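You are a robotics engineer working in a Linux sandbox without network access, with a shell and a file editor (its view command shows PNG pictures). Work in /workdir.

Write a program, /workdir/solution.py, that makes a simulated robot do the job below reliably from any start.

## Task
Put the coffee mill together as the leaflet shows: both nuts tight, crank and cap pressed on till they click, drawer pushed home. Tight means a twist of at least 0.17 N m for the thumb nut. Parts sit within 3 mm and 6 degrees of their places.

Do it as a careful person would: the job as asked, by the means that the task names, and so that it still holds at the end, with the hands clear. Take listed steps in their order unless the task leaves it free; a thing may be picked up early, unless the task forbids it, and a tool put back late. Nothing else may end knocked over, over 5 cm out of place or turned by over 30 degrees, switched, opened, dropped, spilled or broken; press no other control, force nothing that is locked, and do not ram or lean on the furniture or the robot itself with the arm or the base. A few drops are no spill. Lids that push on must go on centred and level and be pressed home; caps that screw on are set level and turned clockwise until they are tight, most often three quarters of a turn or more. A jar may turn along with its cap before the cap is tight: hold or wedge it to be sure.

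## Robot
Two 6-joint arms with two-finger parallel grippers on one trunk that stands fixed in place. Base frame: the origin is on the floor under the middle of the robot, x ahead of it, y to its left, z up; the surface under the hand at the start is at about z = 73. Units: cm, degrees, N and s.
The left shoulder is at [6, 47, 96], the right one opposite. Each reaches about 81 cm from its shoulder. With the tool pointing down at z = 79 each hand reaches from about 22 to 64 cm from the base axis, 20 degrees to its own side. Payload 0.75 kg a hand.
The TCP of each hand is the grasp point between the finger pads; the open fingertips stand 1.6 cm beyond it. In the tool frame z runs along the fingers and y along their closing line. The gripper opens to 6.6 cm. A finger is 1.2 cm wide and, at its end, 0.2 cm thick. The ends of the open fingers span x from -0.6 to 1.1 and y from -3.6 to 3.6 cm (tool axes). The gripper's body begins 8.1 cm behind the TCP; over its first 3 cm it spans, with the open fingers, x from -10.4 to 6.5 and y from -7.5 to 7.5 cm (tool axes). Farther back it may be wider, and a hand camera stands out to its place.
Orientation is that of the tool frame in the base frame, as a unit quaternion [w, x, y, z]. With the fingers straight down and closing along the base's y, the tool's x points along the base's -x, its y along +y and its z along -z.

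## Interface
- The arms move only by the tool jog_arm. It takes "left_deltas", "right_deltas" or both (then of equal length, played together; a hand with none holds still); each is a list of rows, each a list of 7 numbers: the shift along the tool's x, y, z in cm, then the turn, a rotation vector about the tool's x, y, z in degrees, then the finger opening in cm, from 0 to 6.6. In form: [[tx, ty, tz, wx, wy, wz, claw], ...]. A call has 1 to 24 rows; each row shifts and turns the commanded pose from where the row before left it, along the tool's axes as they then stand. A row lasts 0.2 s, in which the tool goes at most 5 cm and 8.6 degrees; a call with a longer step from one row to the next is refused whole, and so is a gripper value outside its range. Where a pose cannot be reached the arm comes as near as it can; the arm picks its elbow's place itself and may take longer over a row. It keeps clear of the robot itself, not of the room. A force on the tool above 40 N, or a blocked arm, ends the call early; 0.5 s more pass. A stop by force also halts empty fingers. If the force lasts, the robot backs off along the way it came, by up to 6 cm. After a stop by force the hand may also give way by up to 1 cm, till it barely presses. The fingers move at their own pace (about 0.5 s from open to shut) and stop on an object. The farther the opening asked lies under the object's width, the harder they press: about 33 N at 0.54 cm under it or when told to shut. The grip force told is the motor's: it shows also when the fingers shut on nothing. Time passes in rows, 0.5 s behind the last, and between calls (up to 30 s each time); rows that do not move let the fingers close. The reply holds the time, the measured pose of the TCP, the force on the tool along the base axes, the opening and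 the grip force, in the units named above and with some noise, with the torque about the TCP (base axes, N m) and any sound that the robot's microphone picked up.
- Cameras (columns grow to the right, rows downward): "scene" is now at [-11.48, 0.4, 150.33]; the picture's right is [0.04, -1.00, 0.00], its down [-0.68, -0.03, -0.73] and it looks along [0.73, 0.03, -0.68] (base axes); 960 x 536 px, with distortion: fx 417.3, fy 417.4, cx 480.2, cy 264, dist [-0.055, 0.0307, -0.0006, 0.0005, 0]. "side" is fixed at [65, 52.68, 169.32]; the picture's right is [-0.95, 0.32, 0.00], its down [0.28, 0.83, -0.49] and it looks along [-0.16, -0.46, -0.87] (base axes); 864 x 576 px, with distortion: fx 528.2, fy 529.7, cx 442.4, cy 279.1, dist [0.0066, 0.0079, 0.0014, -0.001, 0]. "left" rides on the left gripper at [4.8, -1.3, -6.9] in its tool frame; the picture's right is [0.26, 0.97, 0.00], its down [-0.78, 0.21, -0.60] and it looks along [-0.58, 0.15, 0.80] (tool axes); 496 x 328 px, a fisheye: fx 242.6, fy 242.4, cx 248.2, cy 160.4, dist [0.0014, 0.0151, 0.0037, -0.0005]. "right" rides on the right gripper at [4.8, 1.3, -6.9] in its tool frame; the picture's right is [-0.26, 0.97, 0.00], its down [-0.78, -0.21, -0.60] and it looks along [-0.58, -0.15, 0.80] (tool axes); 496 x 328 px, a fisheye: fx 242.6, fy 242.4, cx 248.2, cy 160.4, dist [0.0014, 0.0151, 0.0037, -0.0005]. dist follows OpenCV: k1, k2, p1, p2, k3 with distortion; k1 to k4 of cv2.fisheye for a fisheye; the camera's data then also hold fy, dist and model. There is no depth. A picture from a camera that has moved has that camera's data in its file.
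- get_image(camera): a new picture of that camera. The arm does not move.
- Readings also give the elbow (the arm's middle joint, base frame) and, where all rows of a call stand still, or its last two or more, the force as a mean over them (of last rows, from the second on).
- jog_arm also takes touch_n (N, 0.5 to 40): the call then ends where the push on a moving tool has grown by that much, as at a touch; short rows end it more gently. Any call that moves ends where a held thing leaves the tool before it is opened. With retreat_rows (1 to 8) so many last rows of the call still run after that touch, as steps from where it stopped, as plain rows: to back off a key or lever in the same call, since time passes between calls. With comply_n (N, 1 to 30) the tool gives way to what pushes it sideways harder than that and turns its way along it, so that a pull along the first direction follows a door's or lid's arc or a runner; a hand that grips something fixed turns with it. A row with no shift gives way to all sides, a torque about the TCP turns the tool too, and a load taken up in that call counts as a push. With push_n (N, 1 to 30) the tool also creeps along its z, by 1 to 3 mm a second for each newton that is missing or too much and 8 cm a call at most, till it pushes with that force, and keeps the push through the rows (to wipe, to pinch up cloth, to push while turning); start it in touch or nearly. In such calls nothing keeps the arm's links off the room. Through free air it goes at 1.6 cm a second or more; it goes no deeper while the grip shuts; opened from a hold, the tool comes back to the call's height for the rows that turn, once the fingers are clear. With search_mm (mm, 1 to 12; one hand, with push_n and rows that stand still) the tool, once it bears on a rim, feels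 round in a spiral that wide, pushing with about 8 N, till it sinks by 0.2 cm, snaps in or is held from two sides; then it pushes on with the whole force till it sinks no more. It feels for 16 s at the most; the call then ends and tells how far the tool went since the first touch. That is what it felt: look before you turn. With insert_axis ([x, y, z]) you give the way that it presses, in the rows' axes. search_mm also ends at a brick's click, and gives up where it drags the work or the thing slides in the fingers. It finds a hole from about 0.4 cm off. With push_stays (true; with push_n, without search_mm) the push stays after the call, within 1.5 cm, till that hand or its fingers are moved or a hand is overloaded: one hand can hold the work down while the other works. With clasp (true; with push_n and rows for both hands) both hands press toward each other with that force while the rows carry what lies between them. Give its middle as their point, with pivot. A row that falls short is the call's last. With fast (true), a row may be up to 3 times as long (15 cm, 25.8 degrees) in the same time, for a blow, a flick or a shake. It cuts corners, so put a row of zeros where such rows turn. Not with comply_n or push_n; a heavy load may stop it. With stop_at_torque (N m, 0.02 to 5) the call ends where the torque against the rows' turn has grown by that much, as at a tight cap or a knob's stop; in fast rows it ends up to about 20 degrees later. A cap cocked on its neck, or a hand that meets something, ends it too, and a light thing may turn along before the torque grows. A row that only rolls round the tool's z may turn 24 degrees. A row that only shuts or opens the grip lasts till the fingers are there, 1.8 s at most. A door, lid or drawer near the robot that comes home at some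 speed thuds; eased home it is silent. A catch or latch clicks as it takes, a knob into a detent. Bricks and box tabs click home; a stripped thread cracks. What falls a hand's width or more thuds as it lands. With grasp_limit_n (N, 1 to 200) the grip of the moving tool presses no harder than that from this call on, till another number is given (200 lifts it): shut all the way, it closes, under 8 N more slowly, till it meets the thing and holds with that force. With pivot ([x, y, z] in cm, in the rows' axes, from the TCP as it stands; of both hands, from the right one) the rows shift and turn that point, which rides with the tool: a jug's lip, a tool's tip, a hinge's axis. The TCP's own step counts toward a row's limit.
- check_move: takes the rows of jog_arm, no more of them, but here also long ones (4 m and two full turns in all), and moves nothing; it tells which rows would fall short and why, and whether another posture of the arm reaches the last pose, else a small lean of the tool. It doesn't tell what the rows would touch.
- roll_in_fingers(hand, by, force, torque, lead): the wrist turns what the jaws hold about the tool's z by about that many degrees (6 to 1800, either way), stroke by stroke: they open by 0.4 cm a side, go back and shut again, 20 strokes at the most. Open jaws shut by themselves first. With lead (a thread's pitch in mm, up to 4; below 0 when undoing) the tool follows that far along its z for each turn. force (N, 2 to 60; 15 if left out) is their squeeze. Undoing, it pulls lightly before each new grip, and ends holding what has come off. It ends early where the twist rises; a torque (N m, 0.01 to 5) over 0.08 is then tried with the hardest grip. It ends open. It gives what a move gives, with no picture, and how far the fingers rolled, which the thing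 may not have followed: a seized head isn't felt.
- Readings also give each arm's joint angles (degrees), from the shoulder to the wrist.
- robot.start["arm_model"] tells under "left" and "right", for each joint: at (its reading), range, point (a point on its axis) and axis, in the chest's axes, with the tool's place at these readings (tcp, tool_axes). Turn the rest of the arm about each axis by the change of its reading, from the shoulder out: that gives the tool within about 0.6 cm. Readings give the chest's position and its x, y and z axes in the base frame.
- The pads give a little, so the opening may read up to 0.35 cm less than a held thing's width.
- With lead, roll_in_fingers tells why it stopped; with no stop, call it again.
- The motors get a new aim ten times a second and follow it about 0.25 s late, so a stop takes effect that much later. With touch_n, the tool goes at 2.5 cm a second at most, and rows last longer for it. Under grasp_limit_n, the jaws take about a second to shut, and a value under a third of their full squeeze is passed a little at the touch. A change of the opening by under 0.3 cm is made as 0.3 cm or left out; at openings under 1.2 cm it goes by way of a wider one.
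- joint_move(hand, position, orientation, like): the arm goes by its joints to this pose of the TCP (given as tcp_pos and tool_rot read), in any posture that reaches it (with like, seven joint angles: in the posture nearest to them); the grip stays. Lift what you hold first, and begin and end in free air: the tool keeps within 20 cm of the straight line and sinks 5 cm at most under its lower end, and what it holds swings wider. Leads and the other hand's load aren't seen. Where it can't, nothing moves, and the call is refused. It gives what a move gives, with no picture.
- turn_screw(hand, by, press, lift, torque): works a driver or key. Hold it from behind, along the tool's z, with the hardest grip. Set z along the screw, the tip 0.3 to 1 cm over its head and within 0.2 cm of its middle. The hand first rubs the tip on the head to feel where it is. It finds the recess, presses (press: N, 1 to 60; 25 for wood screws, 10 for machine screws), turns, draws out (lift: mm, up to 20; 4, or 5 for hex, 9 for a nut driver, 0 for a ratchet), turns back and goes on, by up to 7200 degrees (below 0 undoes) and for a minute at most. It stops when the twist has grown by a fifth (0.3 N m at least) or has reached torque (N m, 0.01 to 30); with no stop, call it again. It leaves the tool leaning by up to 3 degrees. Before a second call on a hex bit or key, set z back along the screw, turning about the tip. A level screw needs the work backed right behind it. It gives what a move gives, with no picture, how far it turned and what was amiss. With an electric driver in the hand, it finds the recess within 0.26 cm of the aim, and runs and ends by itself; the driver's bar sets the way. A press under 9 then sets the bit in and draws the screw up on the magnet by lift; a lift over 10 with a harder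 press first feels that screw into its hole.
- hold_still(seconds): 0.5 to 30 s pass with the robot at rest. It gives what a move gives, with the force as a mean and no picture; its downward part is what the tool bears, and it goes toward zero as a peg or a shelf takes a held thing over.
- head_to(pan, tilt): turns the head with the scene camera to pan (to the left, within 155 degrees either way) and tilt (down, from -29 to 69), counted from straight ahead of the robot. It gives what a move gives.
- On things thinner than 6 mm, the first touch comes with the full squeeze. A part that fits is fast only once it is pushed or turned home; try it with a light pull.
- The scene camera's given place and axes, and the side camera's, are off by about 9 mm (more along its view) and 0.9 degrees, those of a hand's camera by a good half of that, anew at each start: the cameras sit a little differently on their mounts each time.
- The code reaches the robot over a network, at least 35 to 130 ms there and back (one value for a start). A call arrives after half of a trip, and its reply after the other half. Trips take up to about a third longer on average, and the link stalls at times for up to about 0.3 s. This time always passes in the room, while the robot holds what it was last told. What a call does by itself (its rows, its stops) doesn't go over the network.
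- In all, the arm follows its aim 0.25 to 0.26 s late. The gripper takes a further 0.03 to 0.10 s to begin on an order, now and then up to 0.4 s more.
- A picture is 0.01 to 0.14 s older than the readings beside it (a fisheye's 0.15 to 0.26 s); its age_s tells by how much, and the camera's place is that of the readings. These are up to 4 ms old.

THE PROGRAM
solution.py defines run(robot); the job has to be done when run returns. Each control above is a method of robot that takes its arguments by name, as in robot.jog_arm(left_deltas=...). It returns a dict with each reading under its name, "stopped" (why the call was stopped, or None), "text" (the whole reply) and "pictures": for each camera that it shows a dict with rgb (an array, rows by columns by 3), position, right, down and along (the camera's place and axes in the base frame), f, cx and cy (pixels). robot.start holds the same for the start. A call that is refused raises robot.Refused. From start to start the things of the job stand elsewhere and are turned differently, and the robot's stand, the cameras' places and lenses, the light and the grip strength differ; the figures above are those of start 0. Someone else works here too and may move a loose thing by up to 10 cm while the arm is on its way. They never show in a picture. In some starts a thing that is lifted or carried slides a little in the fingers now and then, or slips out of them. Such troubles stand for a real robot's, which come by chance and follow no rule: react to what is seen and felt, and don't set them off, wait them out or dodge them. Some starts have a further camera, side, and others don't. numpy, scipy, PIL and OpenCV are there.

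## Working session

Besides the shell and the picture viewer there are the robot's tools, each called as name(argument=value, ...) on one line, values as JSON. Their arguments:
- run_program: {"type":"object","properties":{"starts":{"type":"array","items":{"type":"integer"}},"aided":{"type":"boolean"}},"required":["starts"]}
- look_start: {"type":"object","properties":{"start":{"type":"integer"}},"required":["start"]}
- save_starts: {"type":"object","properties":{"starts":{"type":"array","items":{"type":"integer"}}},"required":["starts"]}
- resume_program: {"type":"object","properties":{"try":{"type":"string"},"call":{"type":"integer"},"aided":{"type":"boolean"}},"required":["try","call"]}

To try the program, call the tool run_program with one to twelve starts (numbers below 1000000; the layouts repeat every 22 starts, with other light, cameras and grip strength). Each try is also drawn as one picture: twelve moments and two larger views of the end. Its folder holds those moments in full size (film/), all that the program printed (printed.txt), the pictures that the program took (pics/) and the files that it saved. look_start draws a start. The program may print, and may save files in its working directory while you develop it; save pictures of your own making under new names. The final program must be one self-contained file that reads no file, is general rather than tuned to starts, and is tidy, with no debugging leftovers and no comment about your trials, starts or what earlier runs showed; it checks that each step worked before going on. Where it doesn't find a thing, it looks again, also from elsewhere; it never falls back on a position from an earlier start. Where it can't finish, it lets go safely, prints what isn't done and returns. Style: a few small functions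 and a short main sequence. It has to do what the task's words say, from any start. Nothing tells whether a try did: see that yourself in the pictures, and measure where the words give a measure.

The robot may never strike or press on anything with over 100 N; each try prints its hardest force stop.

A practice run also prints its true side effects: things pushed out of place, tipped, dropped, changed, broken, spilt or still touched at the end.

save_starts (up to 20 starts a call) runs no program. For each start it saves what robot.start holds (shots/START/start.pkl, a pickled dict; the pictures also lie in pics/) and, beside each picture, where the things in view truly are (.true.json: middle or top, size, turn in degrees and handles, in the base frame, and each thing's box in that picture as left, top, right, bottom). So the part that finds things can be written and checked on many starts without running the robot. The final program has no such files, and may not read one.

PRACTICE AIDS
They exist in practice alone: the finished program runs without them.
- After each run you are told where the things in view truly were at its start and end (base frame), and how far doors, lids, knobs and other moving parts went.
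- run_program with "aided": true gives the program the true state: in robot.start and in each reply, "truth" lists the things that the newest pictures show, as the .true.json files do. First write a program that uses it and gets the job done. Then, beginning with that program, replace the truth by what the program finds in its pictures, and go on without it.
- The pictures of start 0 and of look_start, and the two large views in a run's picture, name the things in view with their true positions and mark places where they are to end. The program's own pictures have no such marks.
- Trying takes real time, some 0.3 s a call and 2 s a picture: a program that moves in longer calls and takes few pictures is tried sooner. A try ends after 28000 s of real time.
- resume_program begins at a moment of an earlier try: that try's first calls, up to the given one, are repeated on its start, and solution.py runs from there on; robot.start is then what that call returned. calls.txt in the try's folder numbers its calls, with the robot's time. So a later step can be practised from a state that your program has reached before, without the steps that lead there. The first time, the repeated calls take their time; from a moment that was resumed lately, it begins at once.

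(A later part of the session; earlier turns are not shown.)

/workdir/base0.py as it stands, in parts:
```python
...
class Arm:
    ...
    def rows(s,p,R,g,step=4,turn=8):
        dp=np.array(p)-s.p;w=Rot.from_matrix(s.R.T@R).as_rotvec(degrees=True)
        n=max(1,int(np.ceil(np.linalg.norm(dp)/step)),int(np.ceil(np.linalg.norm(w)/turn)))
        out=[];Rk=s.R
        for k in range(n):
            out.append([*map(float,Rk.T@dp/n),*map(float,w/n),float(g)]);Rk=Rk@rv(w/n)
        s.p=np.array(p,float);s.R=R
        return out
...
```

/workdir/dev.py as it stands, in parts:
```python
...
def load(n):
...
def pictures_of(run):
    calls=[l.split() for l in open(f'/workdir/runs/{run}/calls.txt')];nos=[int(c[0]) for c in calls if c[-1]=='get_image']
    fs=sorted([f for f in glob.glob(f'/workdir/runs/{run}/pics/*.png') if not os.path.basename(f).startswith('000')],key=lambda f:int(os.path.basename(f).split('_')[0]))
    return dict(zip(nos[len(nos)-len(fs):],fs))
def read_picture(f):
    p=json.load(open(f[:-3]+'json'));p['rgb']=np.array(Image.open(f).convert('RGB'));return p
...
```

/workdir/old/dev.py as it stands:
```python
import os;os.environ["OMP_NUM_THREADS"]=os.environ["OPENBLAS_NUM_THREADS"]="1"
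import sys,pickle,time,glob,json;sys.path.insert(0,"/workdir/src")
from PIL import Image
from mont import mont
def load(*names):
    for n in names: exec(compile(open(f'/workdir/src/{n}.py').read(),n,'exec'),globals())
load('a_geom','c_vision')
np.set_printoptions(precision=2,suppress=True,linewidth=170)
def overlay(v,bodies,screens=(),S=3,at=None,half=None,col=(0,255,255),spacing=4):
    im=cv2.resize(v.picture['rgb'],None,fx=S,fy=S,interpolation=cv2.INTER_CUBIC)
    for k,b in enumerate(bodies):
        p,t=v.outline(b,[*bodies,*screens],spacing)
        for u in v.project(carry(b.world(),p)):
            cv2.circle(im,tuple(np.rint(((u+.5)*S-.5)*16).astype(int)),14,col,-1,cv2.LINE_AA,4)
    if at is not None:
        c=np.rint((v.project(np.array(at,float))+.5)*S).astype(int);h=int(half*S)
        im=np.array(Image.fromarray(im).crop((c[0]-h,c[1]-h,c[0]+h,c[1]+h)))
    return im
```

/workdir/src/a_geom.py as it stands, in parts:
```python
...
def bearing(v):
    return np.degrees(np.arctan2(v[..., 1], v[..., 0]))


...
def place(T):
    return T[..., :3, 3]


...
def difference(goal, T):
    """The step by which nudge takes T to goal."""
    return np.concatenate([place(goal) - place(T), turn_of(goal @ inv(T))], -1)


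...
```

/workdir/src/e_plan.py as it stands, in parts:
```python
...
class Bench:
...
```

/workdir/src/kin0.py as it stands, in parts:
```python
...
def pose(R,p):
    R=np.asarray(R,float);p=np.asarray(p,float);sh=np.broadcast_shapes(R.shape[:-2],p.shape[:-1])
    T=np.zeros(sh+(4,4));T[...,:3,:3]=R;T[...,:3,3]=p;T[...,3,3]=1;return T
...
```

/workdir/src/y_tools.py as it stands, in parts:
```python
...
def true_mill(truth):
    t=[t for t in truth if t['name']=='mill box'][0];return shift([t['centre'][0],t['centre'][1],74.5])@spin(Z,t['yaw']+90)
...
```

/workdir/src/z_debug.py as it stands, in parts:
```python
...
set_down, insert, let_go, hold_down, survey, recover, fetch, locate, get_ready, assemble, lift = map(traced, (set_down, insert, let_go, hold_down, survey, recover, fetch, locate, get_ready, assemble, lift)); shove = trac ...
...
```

View /workdir/v/a.png

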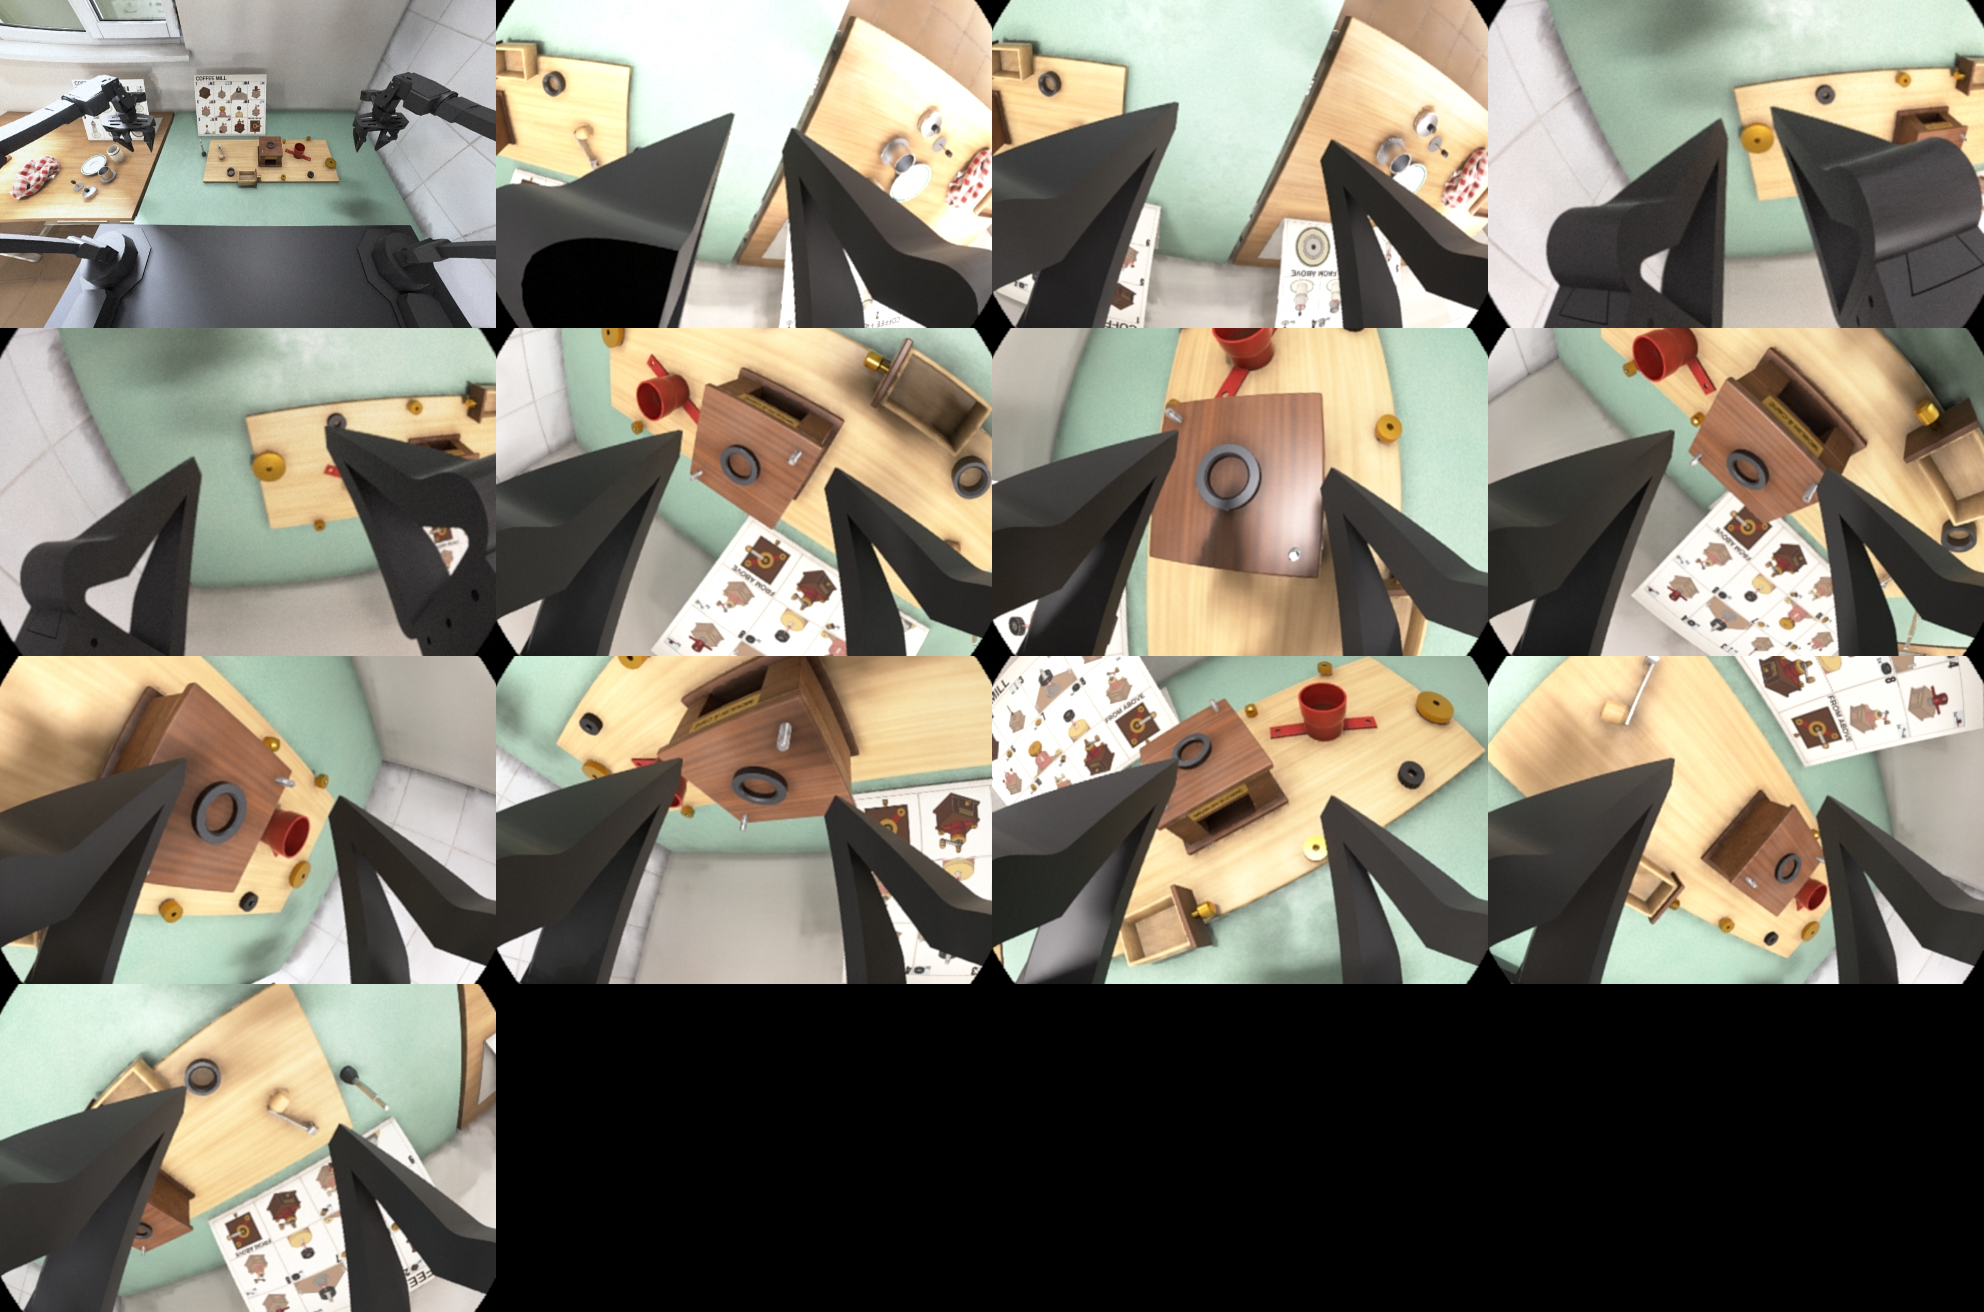

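```bash
cd /workdir; cat > replay.py <<'EOF'
from dev import *
import dev
class Replay:
    "feeds a run's recorded replies and pictures back, whatever is asked"
    Refused=KeyError
    def __init__(s,run):
        s.rows,st=pickle.load(open(f'runs/{run}/rows.pkl','rb'));s.P=pictures_of(run);s.n=0;s.j=0
        s.start=dict(st,pictures={k:read_picture(f'runs/{run}/pics/000_{k}.png') for k in ('left','right')})
        s.kinds=[l.split()[-1] for l in open(f'runs/{run}/calls.txt') if l.split()[0].isdigit()]
    def upto(s,kind):
        while s.kinds[s.n]!=kind:
            s.j+=s.kinds[s.n]=='jog_arm';s.n+=1
        s.n+=1
    def jog_arm(s,**k):
        s.upto('jog_arm');s.j+=1;return s.rows[s.j-1][3]
    def head_to(s,**k): s.upto('head_to')
    def get_image(s,camera):
        s.upto('get_image');return dict(pictures={camera:read_picture(s.P[s.n])})
EOF
ls runs/038_start42/pics | head -5; head -3 runs/038_start42/calls.txt; cat > t_a.py <<'EOF'
from replay import *
R=Replay('038_start42');b=Bench(R);ims=[]
_r=dev.register
def reg(view,mover,bodies,reach):
    ims.append(overlay(view,bodies,S=1));was=mover.pose;s=_r(view,mover,bodies,reach);ims.append(overlay(view,bodies,S=1,col=(255,0,255)))
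    print(R.n,'reach',reach,'sup %.2f'%s,difference(mover.pose,was),place(b.board.pose));return s
dev.register=reg
_c=dev.calibrate_camera
def cc(b,a): print(place(b.board.pose),bearing(b.board.pose[:,0]));was=a.mount;_c(b,a);print('mount',difference(a.mount,was))
dev.calibrate_camera=cc
try: get_ready(b)
except Trouble as e: print(e)
while len(ims)%4: ims.append(ims[0]*0)
Image.fromarray(np.concatenate([np.concatenate(ims[i:i+4],1) for i in range(0,len(ims),4)])).save('v/a.png')
print(true_mill(R.start['truth'])[:3,3])
EOF
python3 t_a.py
```

```text
000_left.json
000_left.png
000_right.json
000_right.png
000_scene.json
1 5.1 s jog_arm
2 8.7 s jog_arm
3 9.9 s head_to
[ 58.83 -12.37  74.5 ] -0.437421530917502
mount [-0.51 -0.31  1.2   0.2  -0.35  0.58]
[ 58.83 -12.37  74.5 ] -0.437421530917502
mount [ 0.19 -0.57 -0.43  0.04  0.06 -0.21]
15 reach 45 sup 0.27 [ 2.03 -0.56  0.11 -3.21 -3.1  -2.62] [ 58.83 -12.37  74.5 ]
17 reach 45 sup 0.33 [ 2.37 -2.03 -0.04 -7.29 -1.42  3.29] [ 58.83 -12.37  74.5 ]
21 reach 45 sup 0.23 [ 0.06  1.04  0.7   0.95 -7.71  0.71] [ 58.83 -12.37  74.5 ]
24 reach 45 sup 0.32 [ 0.36 -0.31 -0.34  0.72 -7.49  0.88] [ 58.83 -12.37  74.5 ]
29 reach 45 sup 0.28 [ 1.61 -0.61 -0.05 -5.4  -6.77  1.81] [ 58.83 -12.37  74.5 ]
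34 reach 45 sup 0.35 [ 3.38 -1.45  0.27 -4.04 -1.17 -3.4 ] [ 58.83 -12.37  74.5 ]
36 reach 45 sup 0.62 [ 3.91 -2.84  0.05  0.71 -0.82  1.15] [ 58.83 -12.37  74.5 ]
38 reach 45 sup 0.54 [-0.16  0.35 -0.16  1.93 -1.74  0.93] [55.55 -9.3  74.51]
the left camera did not make out the mill
[55.5 -9.5 74.5]
```

View /workdir/v/a.png

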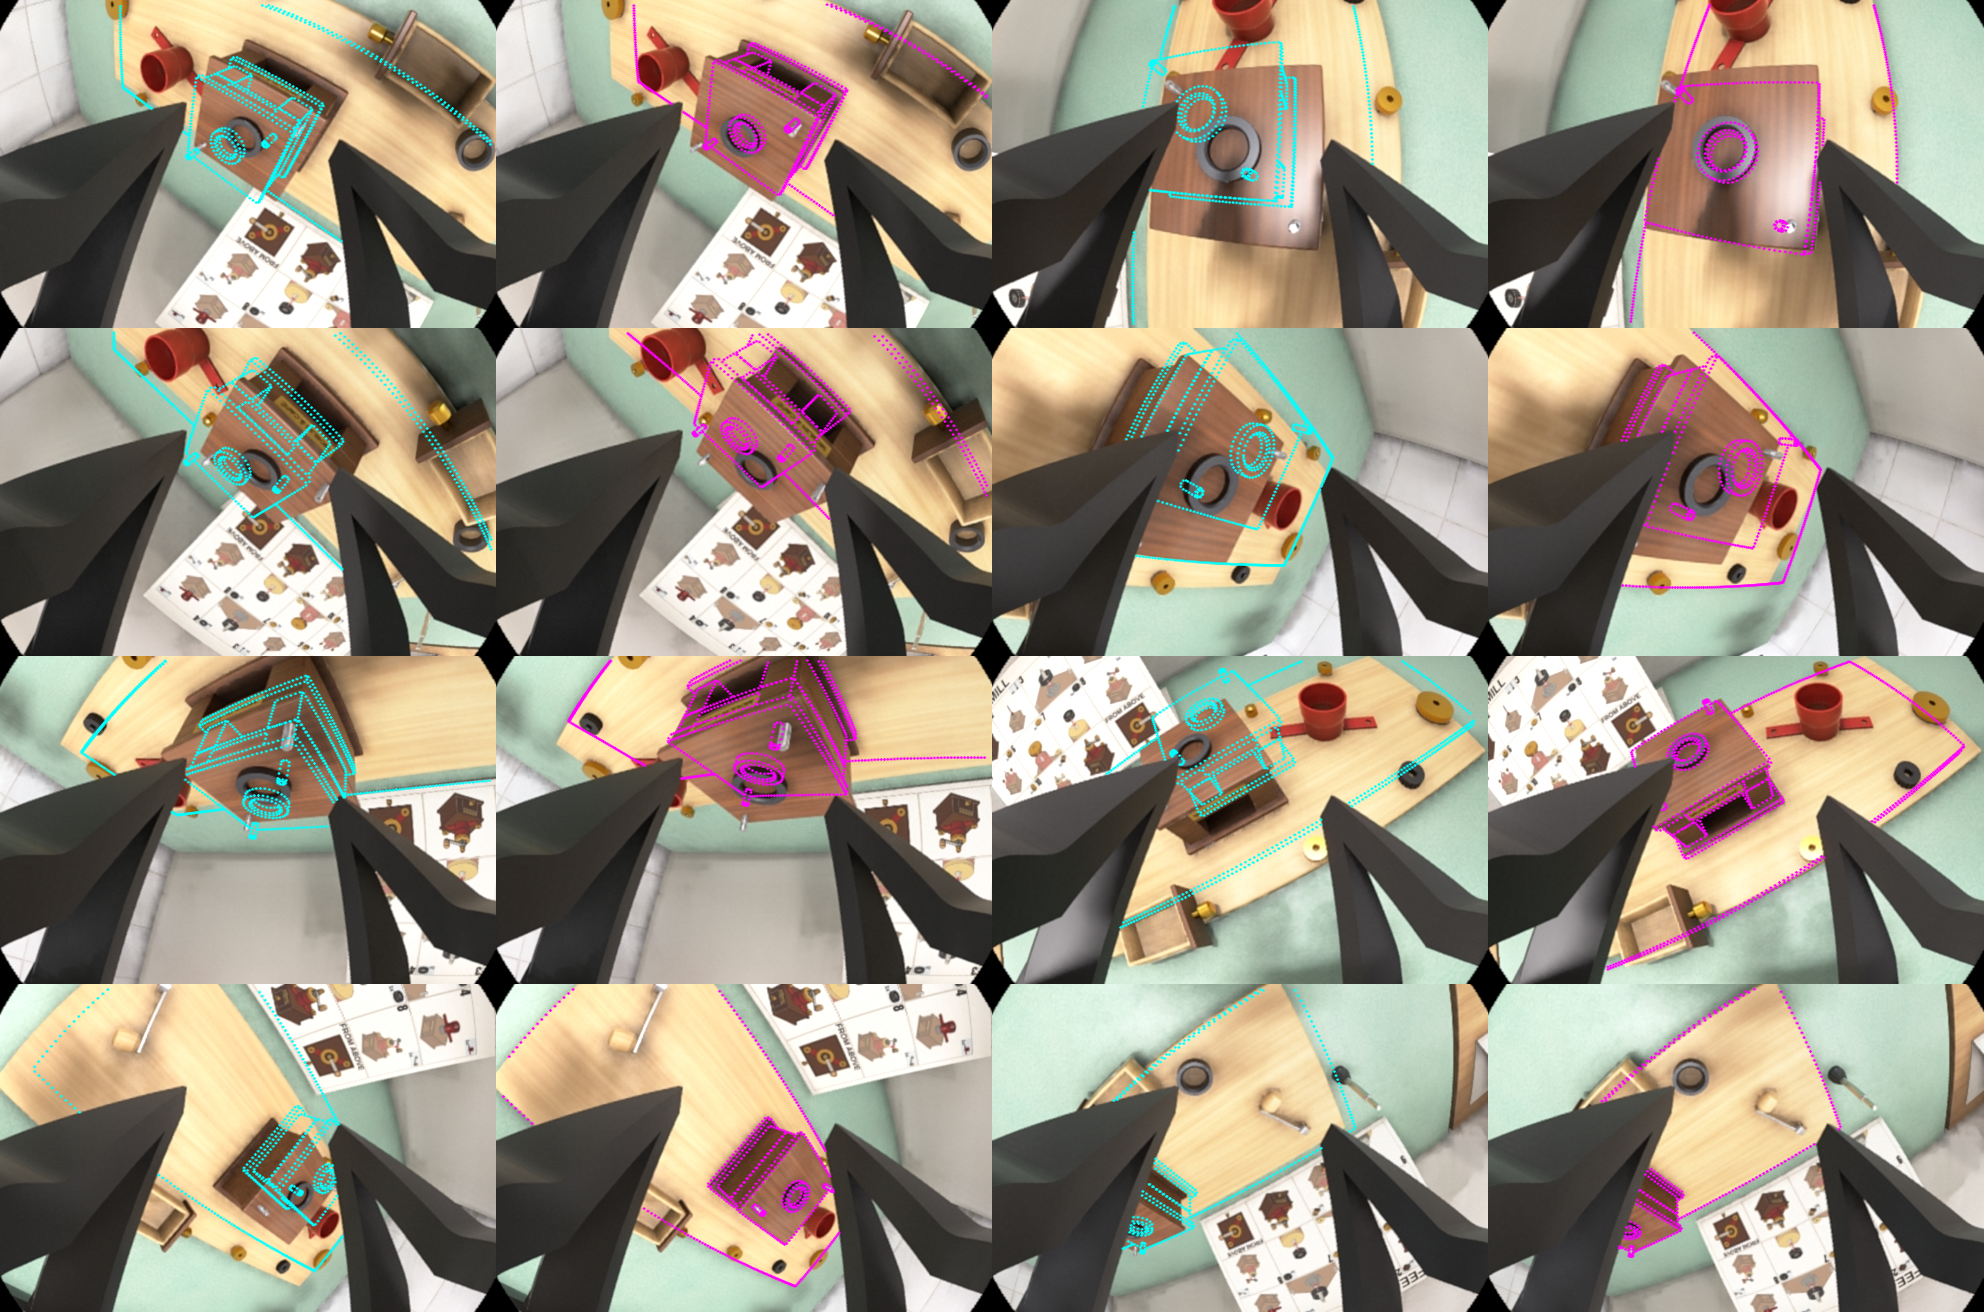

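```bash
cd /workdir && ls && wc -l src/*.py && cat mk.sh && cat ed.py
```

```text
__pycache__
armerr.pkl
bak
base0.py
common.py
data
dev.py
dump.py
e1.py
e2.py
ed.py
lag.py
lag2.py
lag3.py
lag4.py
lag5.py
lag6.py
lagD.pkl
lagR.pkl
lg.sh
m0.py
m1.py
m10.py
m2.py
m3.py
m4.py
m5.py
m6.py
m7.py
m8.py
m9.py
mk.sh
mont.py
old
pf.py
pics
plot.py
r3.py
replay.py
runs
shots
show_parts.py
solution.py
src
start0
t_a.py
t_c1.py
t_cap.py
t_col.py
t_col2.py
t_dr.py
t_edge.py
t_f.py
t_f1.py
t_f2.py
t_f3.py
t_f4.py
t_f5.py
t_gt.py
t_h.py
t_id.py
t_k.py
t_mem.py
t_mill.py
t_mock.py
t_plan.py
t_shape.py
t_sw.py
t_tw.py
t_v.py
t_x1.py
tri.py
v
vis.py
x1.py
x2.py
x3.py
x4.py
x5.py
x6.py
x7.py
x8.py
   204 src/a_geom.py
    87 src/b_parts.py
   185 src/c_vision.py
   231 src/d_arm.py
   237 src/e_plan.py
    64 src/exp0.py
   121 src/f_calib.py
   279 src/f_find.py
   540 src/g_job.py
    36 src/kin0.py
    27 src/y_tools.py
   144 src/z_debug.py
  2155 total
#!/bin/bash
# usage: mk.sh LAST SKIP [checkpoint] [extra]
cd /workdir; (echo 'import os; os.environ["OMP_NUM_THREADS"]=os.environ["OPENBLAS_NUM_THREADS"]="1"'; cat src/[a-g]_*.py src/y_tools.py; echo "LAST, SKIP, RESUME = $1, [$2], '$3'"; cat src/z_debug.py; [ -n "$4" ] && cat $4) > solution.py; python3 -m py_compile solution.py && wc -l solution.py
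def sub(f,a,b,n=1):
    f='/workdir/src/'+f;s=open(f).read();assert s.count(a)>=1,(f,a);open(f,'w').write(s.replace(a,b) if n==0 else s.replace(a,b,n))
def cut(f,a,z,b):
    "replaces from a up to (not including) z"
    f='/workdir/src/'+f;s=open(f).read();i=s.index(a);j=s.index(z,i+1) if z else len(s);open(f,'w').write(s[:i]+b+s[j:])
```

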